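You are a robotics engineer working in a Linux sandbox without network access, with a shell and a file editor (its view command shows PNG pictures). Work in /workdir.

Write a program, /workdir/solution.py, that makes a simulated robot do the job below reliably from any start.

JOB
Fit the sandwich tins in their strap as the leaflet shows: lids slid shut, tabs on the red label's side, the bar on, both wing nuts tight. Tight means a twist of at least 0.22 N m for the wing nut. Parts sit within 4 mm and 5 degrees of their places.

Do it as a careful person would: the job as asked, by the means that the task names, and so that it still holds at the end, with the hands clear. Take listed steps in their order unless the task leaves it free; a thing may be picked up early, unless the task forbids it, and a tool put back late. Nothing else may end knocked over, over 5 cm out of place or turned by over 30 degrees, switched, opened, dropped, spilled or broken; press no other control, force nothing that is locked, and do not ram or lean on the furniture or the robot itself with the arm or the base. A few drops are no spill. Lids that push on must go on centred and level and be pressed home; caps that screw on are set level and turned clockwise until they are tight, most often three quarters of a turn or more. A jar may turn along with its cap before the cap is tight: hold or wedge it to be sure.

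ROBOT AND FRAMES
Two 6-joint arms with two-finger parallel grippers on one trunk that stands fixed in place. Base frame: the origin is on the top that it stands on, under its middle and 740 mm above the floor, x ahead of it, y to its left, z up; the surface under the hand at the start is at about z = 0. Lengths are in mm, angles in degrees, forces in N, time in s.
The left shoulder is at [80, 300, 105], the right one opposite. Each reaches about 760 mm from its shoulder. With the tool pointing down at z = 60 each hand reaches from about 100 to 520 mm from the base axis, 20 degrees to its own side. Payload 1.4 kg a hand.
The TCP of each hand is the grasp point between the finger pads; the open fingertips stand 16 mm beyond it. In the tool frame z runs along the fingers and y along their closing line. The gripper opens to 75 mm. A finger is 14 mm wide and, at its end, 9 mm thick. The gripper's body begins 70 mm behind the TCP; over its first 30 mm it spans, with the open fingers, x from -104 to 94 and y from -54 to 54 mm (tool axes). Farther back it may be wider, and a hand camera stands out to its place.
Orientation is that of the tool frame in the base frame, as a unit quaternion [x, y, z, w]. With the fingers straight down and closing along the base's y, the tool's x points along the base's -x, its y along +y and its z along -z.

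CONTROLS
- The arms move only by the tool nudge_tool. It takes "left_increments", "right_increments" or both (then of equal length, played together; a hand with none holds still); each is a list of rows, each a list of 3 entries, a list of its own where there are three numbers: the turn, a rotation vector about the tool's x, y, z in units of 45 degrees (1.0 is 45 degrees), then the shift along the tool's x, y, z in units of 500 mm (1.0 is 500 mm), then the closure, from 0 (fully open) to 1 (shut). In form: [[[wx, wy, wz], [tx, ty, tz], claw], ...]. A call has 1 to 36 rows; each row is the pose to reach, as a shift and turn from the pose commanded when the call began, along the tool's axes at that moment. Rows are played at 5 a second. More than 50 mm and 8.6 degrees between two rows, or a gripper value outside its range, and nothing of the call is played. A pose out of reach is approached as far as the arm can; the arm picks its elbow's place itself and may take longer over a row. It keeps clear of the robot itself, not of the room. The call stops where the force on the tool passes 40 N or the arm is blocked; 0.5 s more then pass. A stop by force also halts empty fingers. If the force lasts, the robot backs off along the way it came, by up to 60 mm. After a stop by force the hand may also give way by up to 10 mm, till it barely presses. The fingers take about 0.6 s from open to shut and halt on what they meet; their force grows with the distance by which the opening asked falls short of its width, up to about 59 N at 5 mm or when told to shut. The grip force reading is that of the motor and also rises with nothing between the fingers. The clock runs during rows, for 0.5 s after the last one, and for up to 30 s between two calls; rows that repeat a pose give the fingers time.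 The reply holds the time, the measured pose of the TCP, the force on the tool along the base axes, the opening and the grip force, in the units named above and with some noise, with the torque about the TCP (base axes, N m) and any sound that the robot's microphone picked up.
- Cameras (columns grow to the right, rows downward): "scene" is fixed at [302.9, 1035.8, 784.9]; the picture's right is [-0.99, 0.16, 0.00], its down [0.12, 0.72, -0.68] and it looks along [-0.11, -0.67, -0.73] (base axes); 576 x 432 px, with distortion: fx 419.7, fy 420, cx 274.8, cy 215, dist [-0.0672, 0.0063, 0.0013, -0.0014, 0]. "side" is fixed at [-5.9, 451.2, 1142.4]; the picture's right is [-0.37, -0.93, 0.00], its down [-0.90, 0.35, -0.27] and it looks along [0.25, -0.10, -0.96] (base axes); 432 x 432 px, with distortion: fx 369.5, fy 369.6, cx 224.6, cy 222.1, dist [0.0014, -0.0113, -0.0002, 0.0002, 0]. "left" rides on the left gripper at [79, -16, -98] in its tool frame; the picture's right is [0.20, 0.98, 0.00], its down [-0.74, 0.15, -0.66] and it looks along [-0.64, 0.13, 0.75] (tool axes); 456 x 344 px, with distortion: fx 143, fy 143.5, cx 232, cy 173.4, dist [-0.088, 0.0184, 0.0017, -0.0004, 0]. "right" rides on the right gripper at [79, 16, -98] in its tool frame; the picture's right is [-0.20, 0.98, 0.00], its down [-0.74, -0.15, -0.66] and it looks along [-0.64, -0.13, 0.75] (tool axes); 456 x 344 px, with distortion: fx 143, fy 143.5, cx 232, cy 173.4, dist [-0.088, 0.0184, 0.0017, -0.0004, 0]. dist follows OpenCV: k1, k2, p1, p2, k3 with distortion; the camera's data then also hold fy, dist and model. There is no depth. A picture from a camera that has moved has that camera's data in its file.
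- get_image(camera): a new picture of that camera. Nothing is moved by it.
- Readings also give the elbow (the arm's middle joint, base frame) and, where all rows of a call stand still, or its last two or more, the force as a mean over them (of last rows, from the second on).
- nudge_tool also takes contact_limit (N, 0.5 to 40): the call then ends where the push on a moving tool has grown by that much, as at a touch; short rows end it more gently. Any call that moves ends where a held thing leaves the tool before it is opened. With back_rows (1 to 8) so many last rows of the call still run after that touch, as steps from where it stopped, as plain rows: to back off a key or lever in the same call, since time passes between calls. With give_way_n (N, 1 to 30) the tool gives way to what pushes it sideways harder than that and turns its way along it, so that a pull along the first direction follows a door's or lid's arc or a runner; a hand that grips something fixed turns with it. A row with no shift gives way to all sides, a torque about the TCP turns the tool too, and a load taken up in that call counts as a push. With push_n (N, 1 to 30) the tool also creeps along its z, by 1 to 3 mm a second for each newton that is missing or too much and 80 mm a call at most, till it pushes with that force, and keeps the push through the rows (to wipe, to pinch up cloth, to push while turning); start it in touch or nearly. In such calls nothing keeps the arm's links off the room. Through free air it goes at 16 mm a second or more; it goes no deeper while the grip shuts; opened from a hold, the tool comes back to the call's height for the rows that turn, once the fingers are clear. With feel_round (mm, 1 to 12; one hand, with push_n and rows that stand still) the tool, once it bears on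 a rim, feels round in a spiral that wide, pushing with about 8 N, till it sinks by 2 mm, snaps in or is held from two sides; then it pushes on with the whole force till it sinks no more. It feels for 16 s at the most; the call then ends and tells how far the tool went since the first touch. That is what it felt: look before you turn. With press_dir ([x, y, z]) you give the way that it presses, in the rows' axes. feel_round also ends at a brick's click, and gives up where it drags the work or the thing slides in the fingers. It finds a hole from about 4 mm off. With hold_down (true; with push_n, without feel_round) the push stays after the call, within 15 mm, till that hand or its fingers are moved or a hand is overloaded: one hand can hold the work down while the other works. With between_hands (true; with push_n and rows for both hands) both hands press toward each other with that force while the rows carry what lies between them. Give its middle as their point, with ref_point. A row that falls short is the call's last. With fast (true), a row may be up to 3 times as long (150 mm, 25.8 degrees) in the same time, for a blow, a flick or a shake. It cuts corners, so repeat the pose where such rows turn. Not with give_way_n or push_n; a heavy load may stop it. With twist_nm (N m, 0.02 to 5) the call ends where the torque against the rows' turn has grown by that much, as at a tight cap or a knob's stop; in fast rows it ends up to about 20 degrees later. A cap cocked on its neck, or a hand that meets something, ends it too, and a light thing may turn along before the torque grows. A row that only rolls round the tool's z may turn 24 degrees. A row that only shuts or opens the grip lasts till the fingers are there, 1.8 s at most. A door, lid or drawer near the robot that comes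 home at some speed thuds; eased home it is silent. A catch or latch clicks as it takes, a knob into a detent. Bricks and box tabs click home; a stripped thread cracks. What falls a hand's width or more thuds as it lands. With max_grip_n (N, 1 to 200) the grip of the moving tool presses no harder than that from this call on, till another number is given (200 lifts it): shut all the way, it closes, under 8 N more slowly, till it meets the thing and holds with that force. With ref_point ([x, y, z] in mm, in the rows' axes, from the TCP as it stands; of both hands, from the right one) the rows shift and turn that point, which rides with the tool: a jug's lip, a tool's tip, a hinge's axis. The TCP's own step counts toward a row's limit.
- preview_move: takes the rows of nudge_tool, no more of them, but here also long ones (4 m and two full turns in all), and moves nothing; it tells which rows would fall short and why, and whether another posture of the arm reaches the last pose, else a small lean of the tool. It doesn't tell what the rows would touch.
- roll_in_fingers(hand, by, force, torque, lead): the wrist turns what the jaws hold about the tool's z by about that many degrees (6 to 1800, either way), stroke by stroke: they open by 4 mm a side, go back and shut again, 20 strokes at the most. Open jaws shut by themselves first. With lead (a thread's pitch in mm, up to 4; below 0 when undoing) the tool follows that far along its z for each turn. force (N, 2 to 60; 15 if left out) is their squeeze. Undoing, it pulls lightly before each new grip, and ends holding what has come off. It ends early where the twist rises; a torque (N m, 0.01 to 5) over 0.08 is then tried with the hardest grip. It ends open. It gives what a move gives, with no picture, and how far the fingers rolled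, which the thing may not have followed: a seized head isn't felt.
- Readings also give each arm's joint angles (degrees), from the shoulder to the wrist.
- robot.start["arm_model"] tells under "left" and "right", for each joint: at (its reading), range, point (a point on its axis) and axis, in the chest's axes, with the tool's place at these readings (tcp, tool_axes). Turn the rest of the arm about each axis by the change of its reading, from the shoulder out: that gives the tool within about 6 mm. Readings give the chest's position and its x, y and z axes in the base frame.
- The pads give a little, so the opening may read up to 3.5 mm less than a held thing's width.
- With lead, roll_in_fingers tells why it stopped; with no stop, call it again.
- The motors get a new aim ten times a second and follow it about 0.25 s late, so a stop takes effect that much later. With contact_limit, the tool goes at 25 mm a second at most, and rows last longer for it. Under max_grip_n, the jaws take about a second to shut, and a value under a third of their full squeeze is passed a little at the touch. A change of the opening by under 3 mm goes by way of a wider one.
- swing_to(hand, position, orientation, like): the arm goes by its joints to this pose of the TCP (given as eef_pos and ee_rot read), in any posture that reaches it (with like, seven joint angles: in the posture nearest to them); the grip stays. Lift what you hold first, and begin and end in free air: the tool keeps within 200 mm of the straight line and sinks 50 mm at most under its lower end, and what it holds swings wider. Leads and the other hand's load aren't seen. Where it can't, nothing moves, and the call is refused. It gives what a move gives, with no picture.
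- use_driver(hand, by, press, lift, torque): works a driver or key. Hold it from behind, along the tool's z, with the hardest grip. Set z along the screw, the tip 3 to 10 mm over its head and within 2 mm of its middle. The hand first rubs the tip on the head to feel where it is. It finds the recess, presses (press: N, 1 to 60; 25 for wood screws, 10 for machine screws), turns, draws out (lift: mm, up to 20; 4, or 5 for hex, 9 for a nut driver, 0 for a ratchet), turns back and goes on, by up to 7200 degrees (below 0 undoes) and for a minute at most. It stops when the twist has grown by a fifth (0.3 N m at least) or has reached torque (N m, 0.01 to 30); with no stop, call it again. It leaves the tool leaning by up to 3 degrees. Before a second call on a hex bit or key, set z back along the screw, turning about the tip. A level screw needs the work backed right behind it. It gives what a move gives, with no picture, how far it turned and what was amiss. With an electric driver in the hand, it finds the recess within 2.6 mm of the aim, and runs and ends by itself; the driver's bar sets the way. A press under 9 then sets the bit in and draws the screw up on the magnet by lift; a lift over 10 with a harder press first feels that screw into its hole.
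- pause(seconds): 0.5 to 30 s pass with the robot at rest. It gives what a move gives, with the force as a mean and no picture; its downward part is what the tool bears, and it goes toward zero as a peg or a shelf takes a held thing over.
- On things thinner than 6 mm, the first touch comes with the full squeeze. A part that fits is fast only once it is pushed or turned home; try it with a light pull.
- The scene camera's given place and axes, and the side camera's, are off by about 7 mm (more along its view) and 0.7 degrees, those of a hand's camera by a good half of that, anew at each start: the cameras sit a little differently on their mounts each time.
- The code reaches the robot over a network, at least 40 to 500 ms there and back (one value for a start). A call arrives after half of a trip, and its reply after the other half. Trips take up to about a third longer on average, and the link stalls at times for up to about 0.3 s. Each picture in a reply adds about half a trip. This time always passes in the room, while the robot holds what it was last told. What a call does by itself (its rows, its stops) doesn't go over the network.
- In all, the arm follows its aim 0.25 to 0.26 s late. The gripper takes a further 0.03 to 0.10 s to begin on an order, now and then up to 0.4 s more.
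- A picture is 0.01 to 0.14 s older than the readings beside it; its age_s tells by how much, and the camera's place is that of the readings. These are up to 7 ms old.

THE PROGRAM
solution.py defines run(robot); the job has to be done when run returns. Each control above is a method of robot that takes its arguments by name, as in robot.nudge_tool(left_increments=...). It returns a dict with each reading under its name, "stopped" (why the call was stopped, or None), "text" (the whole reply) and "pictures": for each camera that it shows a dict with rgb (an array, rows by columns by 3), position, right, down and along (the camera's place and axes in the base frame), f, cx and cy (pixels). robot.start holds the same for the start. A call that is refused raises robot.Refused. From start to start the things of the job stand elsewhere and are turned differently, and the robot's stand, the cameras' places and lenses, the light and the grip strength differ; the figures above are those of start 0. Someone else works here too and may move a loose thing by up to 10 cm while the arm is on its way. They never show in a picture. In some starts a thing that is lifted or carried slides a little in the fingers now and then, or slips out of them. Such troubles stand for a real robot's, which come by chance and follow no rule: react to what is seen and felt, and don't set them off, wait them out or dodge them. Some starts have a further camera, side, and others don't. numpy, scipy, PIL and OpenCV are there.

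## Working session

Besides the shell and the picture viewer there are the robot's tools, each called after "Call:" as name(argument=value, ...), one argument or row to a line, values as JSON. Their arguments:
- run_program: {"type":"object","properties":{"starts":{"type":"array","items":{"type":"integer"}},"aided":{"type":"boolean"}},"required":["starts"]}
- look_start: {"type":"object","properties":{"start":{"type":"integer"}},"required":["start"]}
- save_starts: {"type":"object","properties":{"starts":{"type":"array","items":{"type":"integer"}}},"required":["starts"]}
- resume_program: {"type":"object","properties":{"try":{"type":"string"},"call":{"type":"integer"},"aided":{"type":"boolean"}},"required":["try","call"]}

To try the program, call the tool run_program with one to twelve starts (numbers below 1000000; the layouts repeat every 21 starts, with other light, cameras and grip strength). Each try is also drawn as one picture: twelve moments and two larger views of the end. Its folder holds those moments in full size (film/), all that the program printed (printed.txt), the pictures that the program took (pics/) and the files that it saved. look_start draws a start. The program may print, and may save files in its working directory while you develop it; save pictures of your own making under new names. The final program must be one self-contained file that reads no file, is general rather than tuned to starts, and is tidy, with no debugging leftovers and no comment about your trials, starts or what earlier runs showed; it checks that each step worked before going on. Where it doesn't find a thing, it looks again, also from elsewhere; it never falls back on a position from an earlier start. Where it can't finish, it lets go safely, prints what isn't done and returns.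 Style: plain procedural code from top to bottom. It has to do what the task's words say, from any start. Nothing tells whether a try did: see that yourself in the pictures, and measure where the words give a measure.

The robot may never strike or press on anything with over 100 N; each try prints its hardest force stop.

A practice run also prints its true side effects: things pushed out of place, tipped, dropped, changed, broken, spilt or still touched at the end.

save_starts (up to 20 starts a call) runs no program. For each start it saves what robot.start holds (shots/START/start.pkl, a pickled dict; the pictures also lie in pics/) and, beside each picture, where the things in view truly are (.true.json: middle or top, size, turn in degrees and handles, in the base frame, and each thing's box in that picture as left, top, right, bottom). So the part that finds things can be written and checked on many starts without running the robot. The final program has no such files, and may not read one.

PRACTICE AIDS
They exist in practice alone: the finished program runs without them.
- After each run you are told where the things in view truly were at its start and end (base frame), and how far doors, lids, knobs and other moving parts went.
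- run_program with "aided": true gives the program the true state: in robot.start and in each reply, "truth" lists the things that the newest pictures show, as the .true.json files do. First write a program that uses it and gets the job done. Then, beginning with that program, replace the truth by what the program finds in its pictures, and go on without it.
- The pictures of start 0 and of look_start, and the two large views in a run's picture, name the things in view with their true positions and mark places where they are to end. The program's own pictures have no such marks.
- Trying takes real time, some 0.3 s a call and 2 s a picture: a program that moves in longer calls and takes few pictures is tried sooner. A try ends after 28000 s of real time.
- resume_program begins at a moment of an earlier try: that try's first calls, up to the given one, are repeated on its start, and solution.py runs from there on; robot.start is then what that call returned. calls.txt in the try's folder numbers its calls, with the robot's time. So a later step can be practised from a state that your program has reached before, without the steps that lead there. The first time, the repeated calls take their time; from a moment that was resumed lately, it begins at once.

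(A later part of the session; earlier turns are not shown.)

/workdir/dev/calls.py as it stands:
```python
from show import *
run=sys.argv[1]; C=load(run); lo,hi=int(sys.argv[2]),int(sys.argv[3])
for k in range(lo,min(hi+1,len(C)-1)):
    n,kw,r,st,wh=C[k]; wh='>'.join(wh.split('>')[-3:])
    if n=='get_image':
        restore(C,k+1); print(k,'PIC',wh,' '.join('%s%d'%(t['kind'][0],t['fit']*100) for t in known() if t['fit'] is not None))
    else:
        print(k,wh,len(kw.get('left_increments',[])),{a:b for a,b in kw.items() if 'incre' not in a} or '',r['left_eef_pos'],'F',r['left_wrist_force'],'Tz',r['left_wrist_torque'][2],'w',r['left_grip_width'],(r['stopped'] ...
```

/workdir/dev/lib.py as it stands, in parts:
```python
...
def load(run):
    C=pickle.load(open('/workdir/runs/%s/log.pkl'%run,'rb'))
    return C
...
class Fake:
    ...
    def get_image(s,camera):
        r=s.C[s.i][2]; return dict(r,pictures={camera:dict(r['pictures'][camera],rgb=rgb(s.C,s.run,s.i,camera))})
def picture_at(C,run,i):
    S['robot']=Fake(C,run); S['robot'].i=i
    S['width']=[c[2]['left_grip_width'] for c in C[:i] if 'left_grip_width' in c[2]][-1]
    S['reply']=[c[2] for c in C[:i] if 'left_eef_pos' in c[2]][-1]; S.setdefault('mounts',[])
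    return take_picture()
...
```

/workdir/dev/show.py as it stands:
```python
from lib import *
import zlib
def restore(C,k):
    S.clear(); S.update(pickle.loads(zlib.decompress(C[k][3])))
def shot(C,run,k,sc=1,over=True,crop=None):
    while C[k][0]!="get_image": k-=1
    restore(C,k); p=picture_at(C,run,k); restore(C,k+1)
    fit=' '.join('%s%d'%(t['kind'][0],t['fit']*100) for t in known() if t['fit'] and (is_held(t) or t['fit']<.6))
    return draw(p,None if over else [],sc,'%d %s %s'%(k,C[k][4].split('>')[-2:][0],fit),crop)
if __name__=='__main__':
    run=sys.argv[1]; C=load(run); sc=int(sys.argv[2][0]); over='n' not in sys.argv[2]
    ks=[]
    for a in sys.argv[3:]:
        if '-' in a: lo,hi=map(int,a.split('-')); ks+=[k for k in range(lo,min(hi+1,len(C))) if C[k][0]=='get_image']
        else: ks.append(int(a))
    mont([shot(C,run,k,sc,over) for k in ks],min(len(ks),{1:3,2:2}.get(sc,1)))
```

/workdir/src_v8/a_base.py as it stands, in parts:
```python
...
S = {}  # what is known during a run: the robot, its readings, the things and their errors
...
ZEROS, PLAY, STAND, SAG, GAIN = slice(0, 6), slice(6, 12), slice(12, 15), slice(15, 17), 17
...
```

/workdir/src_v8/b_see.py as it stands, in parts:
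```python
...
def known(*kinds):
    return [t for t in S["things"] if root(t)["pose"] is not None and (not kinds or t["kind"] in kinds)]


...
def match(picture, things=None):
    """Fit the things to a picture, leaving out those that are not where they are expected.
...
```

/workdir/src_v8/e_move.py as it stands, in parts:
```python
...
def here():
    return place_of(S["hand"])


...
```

```bash
cd /workdir/dev; cat > sheet.py <<'E'
import sys,glob,re,cv2,numpy as np
rows=[]
for a in sys.argv[2:]:
    run,lo,hi=a.split(':'); d='/workdir/runs/'+run+'/pics/'
    ks=sorted(k for k in (int(re.search(r'(\d+)_left',f).group(1)) for f in glob.glob(d+'*_left.png')) if int(lo)<=k<=int(hi))
    ks=[ks[int(round(i))] for i in np.linspace(0,len(ks)-1,7)]
    ims=[]
    for k in ks:
        im=cv2.imread(d+'%03d_left.png'%k)[40:270,120:345].copy(); cv2.putText(im,'%s %d'%(run[-3:],k),(2,12),0,.45,(255,0,255),1); ims.append(im)
    rows.append(np.hstack(ims))
cv2.imwrite('/workdir/view/'+sys.argv[1],np.vstack(rows))
E
python sheet.py b.png 051_start209:186:222 051_start209:60:90 051_start197:160:192 051_start208:156:188 051_start196:182:210
python sheet.py c.png 051_start197:395:432 051_start199:471:505 051_start210:263:300 051_start210:329:365 051_start209:368:400
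python calls.py 050_start201 136 143; python calls.py 050_start201 152 156
```

```text
136 pick>grasp>set_opening 4  [330.8, 291.9, 91.7] F [1.0, 0.0, -0.3] Tz -0.04 w 69.2 
137 pick>grasp>travel 28  [509.8, 614.6, 75.7] F [3.3, 3.2, 0.8] Tz 0.02 w 69.2 
138 PIC grasp>locate>look t74
139 pick>grasp>move 3  [516.2, 623.9, 63.6] F [-3.5, -1.8, 1.9] Tz 0.02 w 69.2 
140 pick>grasp>ease 6 {'contact_limit': 6.0} [503.7, 609.2, 46.0] F [0.8, 0.7, 0.3] Tz -0.01 w 69.2 
141 PIC pick>grasp>look t18
142 pick>grasp>move 3  [509.5, 614.7, 64.7] F [-0.2, -1.4, -0.8] Tz -0.01 w 69.2 
143 PIC grasp>locate>look t27
152 PIC grasp>locate>look t80
153 pick>grasp>move 1  [516.4, 615.3, 63.2] F [-2.8, -3.0, -1.5] Tz 0.01 w 69.2 
154 pick>grasp>ease 3 {'contact_limit': 6.0} [511.8, 609.5, 55.4] F [3.5, 2.6, -0.9] Tz 0.01 w 69.2 
155 PIC pick>grasp>look t33
156 pick>grasp>move 2  [523.0, 618.9, 85.3] F [-2.7, -2.7, -1.5] Tz 0.0 w 69.2 
```

View /workdir/view/b.png

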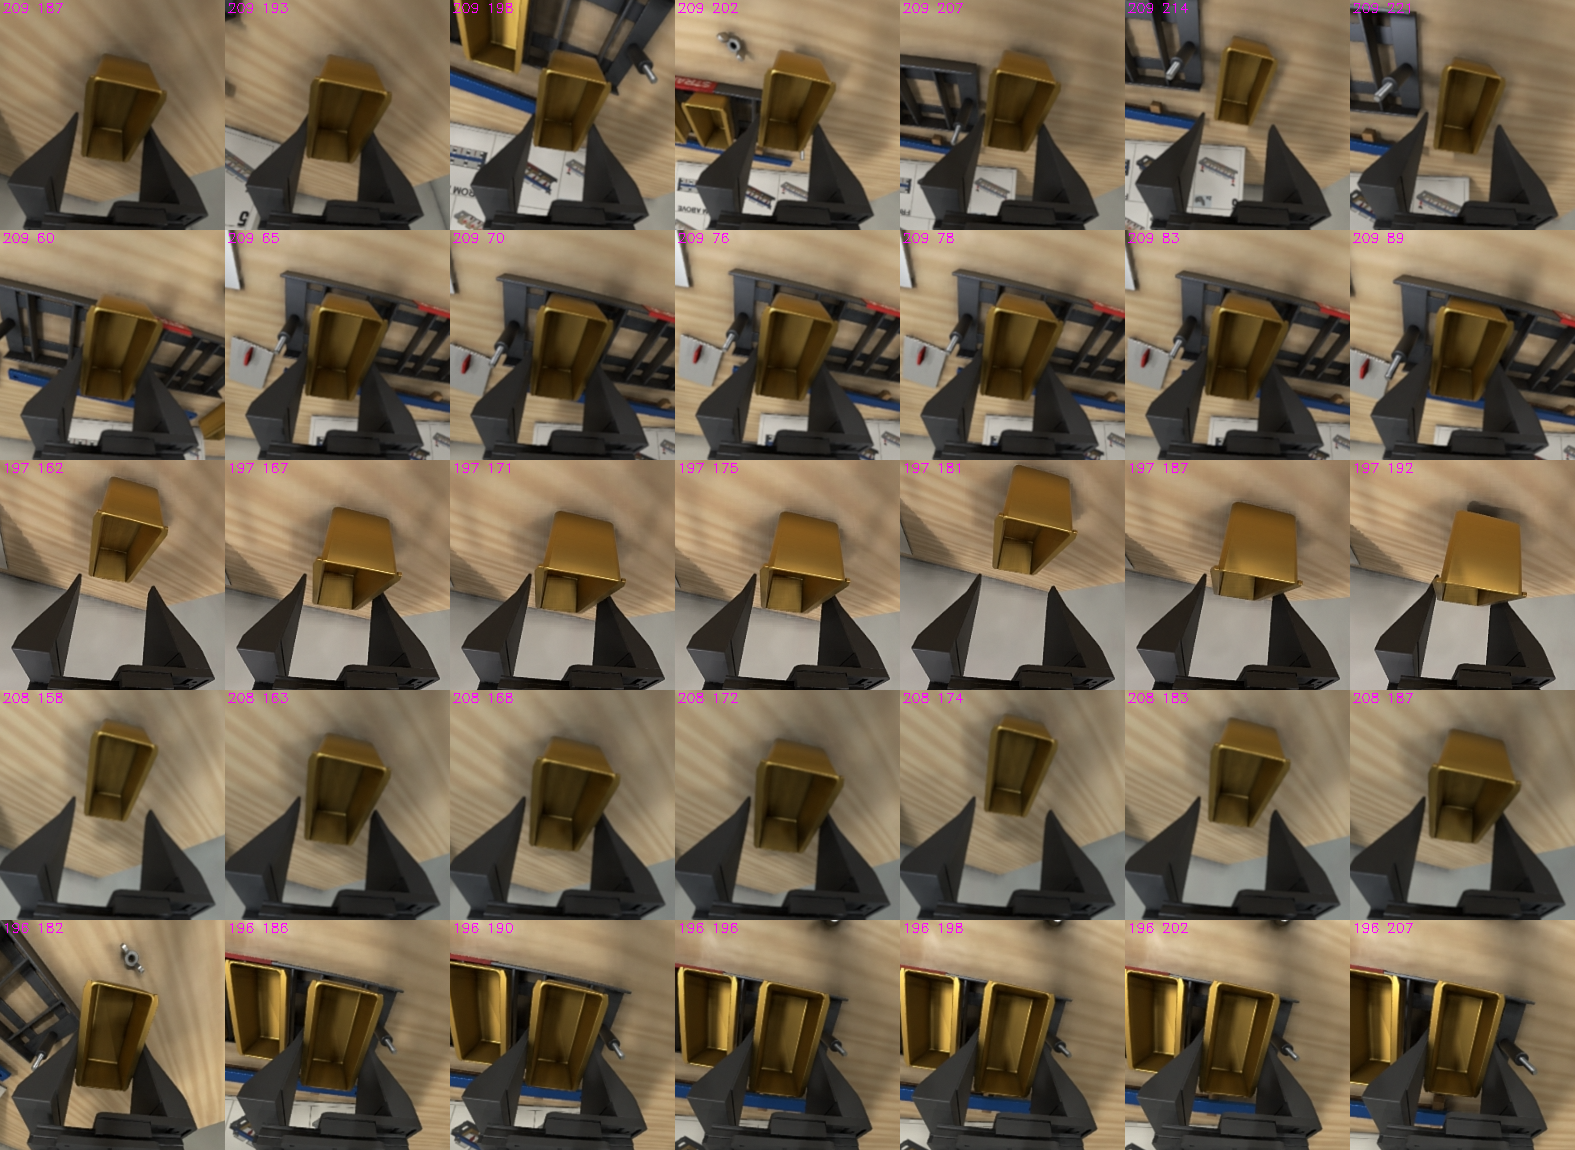

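View /workdir/view/c.png

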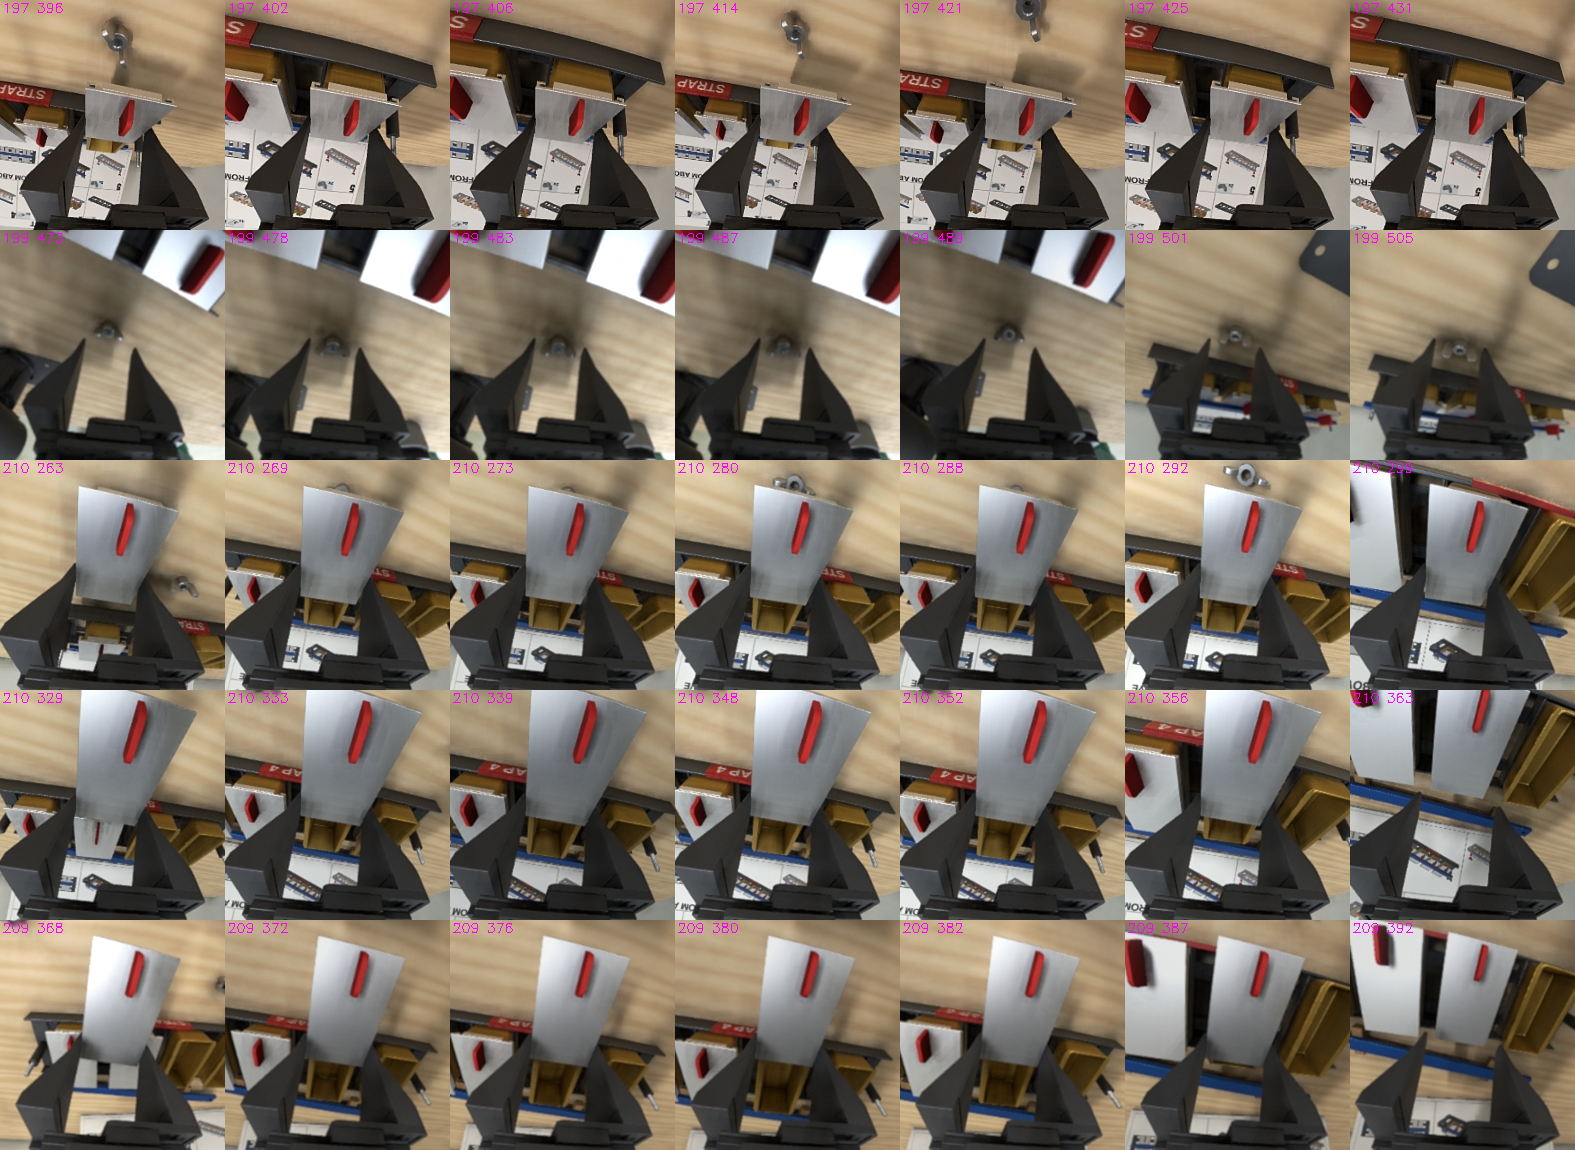

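```bash
cd /workdir/dev; cat > t50.py <<'E'
from show import *
run=sys.argv[1]; C=load(run); lo,hi=int(sys.argv[2]),int(sys.argv[3])
np.set_printoptions(precision=1,suppress=True,linewidth=170)
for k in range(lo,hi+1):
    n,kw,r,st,wh=C[k]; wh='>'.join(wh.split('>')[-2:])
    restore(C,k+1)
    if n=='get_image': print(k,'PIC',wh,' '.join('%s%d'%(t['kind'][0],t['fit']*100) for t in known() if t['fit'] is not None),'play',S['arm'][PLAY],'zeros',S['arm'][ZEROS], 'here',here()[:3,3])
    else: print(k,wh,len(kw.get('left_increments',[])),'t',r['clock'],'J',S['joints'],'aim-J',S['aim']-S['joints'],np.array(r['left_joint angles']))
E
python t50.py 050_start201 136 162; python t50.py 050_start201 318 326
```

```text
136 grasp>set_opening 4 t 254.1 J [ -0.1   8.1 103.3  66.8  87.   -0.4] aim-J [-0.   0.  -0.1  0.2 -0.2 -0. ] [ -0.1   8.1   0.  103.2  66.9  87.   -0.4]
137 grasp>travel 28 t 260.8 J [-41.3  59.2  30.2  68.7  59.6 -38.8] aim-J [-0.  -0.   0.  -0.4 -0.3 -0.2] [-41.3  59.3   0.   29.9  68.9  59.6 -38.8]
138 PIC locate>look t74 play [ 0.1 -0.7 -0.2  0.1 -0.2  0.1] zeros [ 0.  -0.1 -1.5 -7.8  2.6 -0.2] here [493.9 634.9 100. ]
139 grasp>move 3 t 263.2 J [-41.5  58.1  35.6  62.2  59.6 -39.8] aim-J [-0.   0.3  0.   0.  -0.4  0. ] [-41.5  58.    0.   35.8  62.1  59.6 -39.9]
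140 grasp>ease 6 t 265.4 J [-41.4  60.1  34.6  67.2  59.1 -39.1] aim-J [-0.   0.  -0.1  0.  -0.1  0.2] [-41.4  60.1   0.   34.6  67.2  59.1 -39.1]
141 PIC grasp>look t18 play [ 0.1 -0.5 -0.2  0.1 -0.1  0.1] zeros [ 0.  -0.1 -1.5 -7.8  2.6 -0.2] here [488.2 630.7  65.8]
142 grasp>move 3 t 269.2 J [-41.4  58.2  34.7  65.5  59.1 -39. ] aim-J [ 0.  -0.3  0.1 -0.4 -0.1 -0.1] [-41.4  58.1   0.   34.8  65.5  59.1 -39.2]
143 PIC locate>look t27 play [ 0.1 -0.3 -0.1  0.1 -0.1  0.1] zeros [ 0.  -0.1 -1.5 -7.8  2.6 -0.2] here [492.9 635.6  85.5]
144 pictures_from>travel 21 t 277.1 J [-15.7  10.1  81.5  83.5  89.7  -0.1] aim-J [ 0.1 -0.2  0.2  0.   0.4  0.3] [-15.7  10.    0.   81.6  83.4  89.7  -0.2]
145 PIC look_around>pictures_from t27 play [ 0.1 -0.3 -0.1  0.1 -0.1  0.1] zeros [ 0.  -0.1 -1.5 -7.8  2.6 -0.2] here [335.1 386.5 181.9]
146 look_around>pictures_from 8 t 280.3 J [-59.6   9.9  82.4  82.7  90.6   0.7] aim-J [-0.1 -0.1  0.1 -0.2  0.   0. ] [-59.6   9.9   0.   82.5  82.6  90.6   0.6]
147 PIC look_around>pictures_from t27 play [ 0.1 -0.3 -0.1  0.1 -0.1  0.1] zeros [ 0.  -0.1 -1.5 -7.8  2.6 -0.2] here [179.8 578.9 180.1]
148 look_around>pictures_from 4 t 282.6 J [-37.6   9.8  82.5  82.7  89.6  -1. ] aim-J [ 0.   0.  -0.1 -0.1  0.   0. ] [-37.7   9.8   0.   82.5  82.7  89.6  -1. ]
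149 PIC look_around>pictures_from t84 play [ 0.  -0.1 -0.1 -0.1 -0.  -0. ] zeros [ 0.  -0.1 -1.6 -7.8  2.6 -0.2] here [276.7 497.5 178. ]
150 grasp>set_opening 4 t 298.2 J [-37.6   9.8  82.5  82.8  89.5  -1. ] aim-J [ 0.   0.  -0.1 -0.2  0.1 -0. ] [-37.6   9.8   0.   82.5  82.7  89.6  -1. ]
151 grasp>travel 20 t 303.4 J [-40.8  57.8  33.9  65.7  60.  -36.8] aim-J [ 0.   0.3 -0.2 -0.  -0.1 -0.4] [-40.8  57.6   0.   34.1  65.5  60.  -36.8]
152 PIC locate>look t80 play [ 0.1  0.2  0.1  0.  -0.1  0.1] zeros [ 0.  -0.1 -1.6 -7.8  2.7 -0.2] here [496.8 631.5  87.2]
153 grasp>move 1 t 305.5 J [-40.8  57.   37.6  61.7  59.9 -37.7] aim-J [-0.   0.3  0.   0.  -0.3 -0.5] [-40.8  57.    0.   37.5  61.8  60.  -37.7]
154 grasp>ease 3 t 307.1 J [-40.8  61.6  29.7  68.9  59.6 -38.1] aim-J [-0.   0.   0.   0.  -0.1 -0.2] [-40.8  62.    0.   28.9  69.4  59.7 -38.2]
155 PIC grasp>look t33 play [ 0.1  0.1  0.1  0.  -0.   0. ] zeros [ 0.  -0.1 -1.6 -7.8  2.7 -0.2] here [497.7 632.4  75.1]
156 grasp>move 2 t 310.4 J [-40.7  56.7  33.9  62.8  59.7 -38.1] aim-J [ 0.   0.   0.   0.  -0.1  0.1] [-40.7  56.8   0.   33.5  63.1  59.7 -38.2]
157 PIC locate>look t13 play [ 0.   0.1  0.   0.  -0.   0. ] zeros [ 0.  -0.1 -1.6 -7.8  2.7 -0.2] here [504.4 637.7  99.8]
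158 pictures_from>travel 21 t 319.1 J [-15.   11.   80.8  84.3  89.5  -0. ] aim-J [ 0.  -0.3  0.2  0.   0.4  0.3] [-15.   11.    0.   80.8  84.3  89.5   0. ]
159 PIC look_around>pictures_from t13 play [ 0.   0.1  0.   0.  -0.   0. ] zeros [ 0.  -0.1 -1.6 -7.8  2.7 -0.2] here [336.6 382.6 177.5]
160 look_around>pictures_from 8 t 322.3 J [-59.5   9.6  82.7  82.7  90.5   0.5] aim-J [ 0.   0.   0.  -0.2  0.  -0. ] [-59.5   9.7   0.   82.7  82.7  90.4   0.5]
161 PIC look_around>pictures_from t13 play [ 0.   0.1  0.   0.  -0.   0. ] zeros [ 0.  -0.1 -1.6 -7.8  2.7 -0.2] here [179.6 577.8 177.3]
162 look_around>pictures_from 4 t 324.6 J [-37.2  10.6  81.8  82.9  89.6  -1.4] aim-J [ 0.1  0.   0.  -0.3  0.   0. ] [-37.1  10.7   0.   81.7  82.9  89.6  -1.3]
318 grasp>move 3 t 675.4 J [ 47.2  62.9  30.6  64.  117.3  43.1] aim-J [ 0.1  0.3 -0.2  0.4 -0.1  0.3] [ 47.2  63.    0.   30.5  64.1 117.3  43.1]
319 grasp>ease 3 t 676.9 J [ 47.2  67.5  23.7  67.6 117.4  43.1] aim-J [0.1 0.  0.  0.  0.1 0.3] [ 47.2  67.4   0.   23.9  67.5 117.4  43.1]
320 PIC grasp>look l71 b81 play [-0.1 -0.6 -0.2  0.1  0.1  0.3] zeros [ 0.  -0.4 -1.4 -7.7  2.6 -0.2] here [ 472.3 -108.    58.6]
321 grasp>ease 7 t 680.3 J [ 47.3  71.9  19.7  71.1 117.7  43.8] aim-J [0.1 0.  0.  0.  0.1 0.2] [ 47.3  71.5   0.   20.4  70.6 117.7  43.8]
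322 PIC grasp>look l54 b82 play [-0.1 -0.3 -0.1  0.  -0.   0.3] zeros [ 0.  -0.4 -1.4 -7.7  2.6 -0.2] here [ 467.9 -104.9   31.2]
323 grasp>ease 1 t 682.5 J [ 47.3  70.2  21.5  68.1 118.3  43.8] aim-J [ 0.   0.3 -0.2  0.4 -0.1  0.1] [ 47.3  70.2   0.   21.5  68.1 118.4  43.8]
324 PIC grasp>look l29 b42 play [-0.1 -0.2 -0.1  0.  -0.   0.2] zeros [ 0.  -0.4 -1.4 -7.7  2.6 -0.2] here [ 473.  -107.5   36.1]
325 grasp>move 6 t 688.0 J [ 47.   66.5  23.8  68.4 117.2  42.9] aim-J [-0.1 -0.3  0.2 -0.4 -0.1 -0.1] [ 47.   66.7   0.   23.3  68.6 117.2  42.9]
326 PIC locate>look l71 b45 play [-0.1  0.5  0.3  0.1 -0.1  0.1] zeros [ 0.  -0.4 -1.4 -7.8  2.6 -0.2] here [ 470.1 -103.2   50.5]
```

```bash
cd /workdir/dev; cat > t51.py <<'E'
from show import *
np.set_printoptions(precision=1,suppress=True,linewidth=170)
run=sys.argv[1]; C=load(run)
for k in map(int,sys.argv[2:]):
    res=[]
    for name,d in (('sh',(0,1,0,0,0,0)),('el',(0,0,1,0,0,0)),('wr',(0,0,0,1,0,0)),('el-wr',(0,0,1,-1,0,0))):
        best=[]
        for o in np.arange(-9,9.1,1.5):
            restore(C,k); p=picture_at(C,run,k); p['joints']=p['joints']+o*np.array(d); S['looked_from']=p['joints']
            match(p); f=[t['fit'] for t in known() if t['fit'] is not None and t['parent'] is None and not t['done']]
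            best.append((round(float(np.mean(f)),2),float(o)))
        res.append((name,max(best)))
    print(k,res)
E
OMP_NUM_THREADS=1 python t51.py 050_start201 141 143 155 157 322 324
```

```text
141 [('sh', (0.41, 1.5)), ('el', (0.52, 1.5)), ('wr', (0.35, 4.5)), ('el-wr', (0.45, 4.5))]
143 [('sh', (0.65, 1.5)), ('el', (0.8, 3.0)), ('wr', (0.54, 1.5)), ('el-wr', (0.52, 3.0))]
155 [('sh', (0.72, -1.5)), ('el', (0.78, -1.5)), ('wr', (0.43, -3.0)), ('el-wr', (0.66, -4.5))]
157 [('sh', (0.45, 3.0)), ('el', (0.77, 4.5)), ('wr', (0.56, 6.0)), ('el-wr', (0.42, 3.0))]
322 [('sh', (0.44, 0.0)), ('el', (0.51, 1.5)), ('wr', (0.56, 1.5)), ('el-wr', (0.5, -1.5))]
324 [('sh', (0.54, 1.5)), ('el', (0.62, 3.0)), ('wr', (0.51, 4.5)), ('el-wr', (0.53, 1.5))]
```

```bash
cd /workdir; sed -n 139,144p runs/050_start201/calls.txt; cat > solution.py <<'E'
import numpy as np, cv2
def run(robot):
    ims=[]
    for wait in (0,0,0,.5,1,3):
        if wait: r=robot.pause(seconds=wait)
        r=robot.get_image(camera="left"); p=r["pictures"]["left"]; ims.append(p["rgb"][...,::-1]); print(wait,p["position"],p["along"],r.get("left_joint angles"))
    cv2.imwrite("wait.png",np.vstack([np.hstack(ims[:3]),np.hstack(ims[3:])]))
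E
```

```text
139 263.2 s nudge_tool
140 265.4 s nudge_tool
141 265.8 s get_image
142 269.2 s nudge_tool
143 269.6 s get_image
144 277.1 s nudge_tool
```

Call:
resume_program(
  try="050_start201",
  call=140,
)

```text
start 201: the program ran to its end; ended at 270 s after 9 calls; force stops 0; side effects: strap tin3 is still touched; picture: runs/052_start201/film.png
truly, at the start (base frame, mm): tin strap middle [326.0, 253.0, 39.0], turned -91.0 degrees; sandwich tin middle [204.0, 546.0, 24.0], turned -96.0 degrees; sliding lid middle [215.0, -2.0, 13.0], turned -94.0 degrees; sandwich tin middle [163.0, 656.0, 24.0], turned -77.0 degrees; sliding lid middle [220.0, -103.0, 13.0], turned -80.0 degrees; sandwich tin middle [391.0, 551.0, 24.0], turned -93.0 degrees; sliding lid middle [379.0, 4.0, 13.0], turned -84.0 degrees; sandwich tin middle [490.0, 631.0, 24.0], turned -96.0 degrees; sliding lid middle [506.0, -99.0, 13.0], turned -87.0 degrees; locking bar middle [425.0, 266.0, 18.0], turned -88.0 degrees; wing nut middle [120.0, 416.0, 11.0], turned -97.0 degrees; wing nut middle [136.0, 97.0, 11.0], turned -104.0 degrees; bar rest middle [425.0, 266.0, 7.0], turned -88.0 degrees; tin strap leaflet middle [601.0, 286.0, 133.0], turned -98.0 degrees
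truly, at the end (base frame, mm): tin strap middle [326.0, 253.0, 39.0], turned -91.0 degrees; sandwich tin middle [324.0, 131.0, 27.0], turned -91.0 degrees; sliding lid middle [215.0, -2.0, 13.0], turned -94.0 degrees; sandwich tin middle [326.0, 212.0, 27.0], turned -91.0 degrees; sliding lid middle [220.0, -103.0, 13.0], turned -80.0 degrees; sandwich tin middle [326.0, 293.0, 27.0], turned -91.0 degrees; sliding lid middle [379.0, 4.0, 13.0], turned -84.0 degrees; sandwich tin middle [490.0, 626.0, 24.0], turned -96.0 degrees; sliding lid middle [506.0, -99.0, 13.0], turned -87.0 degrees; locking bar middle [425.0, 266.0, 18.0], turned -88.0 degrees; wing nut middle [120.0, 416.0, 11.0], turned -97.0 degrees; wing nut middle [136.0, 97.0, 11.0], turned -104.0 degrees; tin strap leaflet middle [601.0, 286.0, 133.0], turned -98.0 degrees; bar rest middle [425.0, 266.0, 7.0], turned -88.0 degrees
0 [383.  612.5  84.6] [ 0.9575 -0.0171 -0.2878] None
0 [383.  612.5  84.5] [ 0.9575 -0.0171 -0.2879] None
0 [383.  612.4  84.5] [ 0.9575 -0.0171 -0.288 ] None
0.5 [383.  612.4  84.5] [ 0.9574 -0.0171 -0.2883] None
1 [382.9 612.4  84.4] [ 0.9573 -0.0172 -0.2886] None
3 [382.8 612.3  84.3] [ 0.9572 -0.0172 -0.289 ] None
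```

```bash
cd /workdir; cp dev/final_v8.py solution.py; cmp solution.py runs/051_start197/solution.py && echo restored; ls runs/052_start201
```

```text
restored
calls.txt
film
film.png
pics
printed.txt
solution.py
wait.png
```

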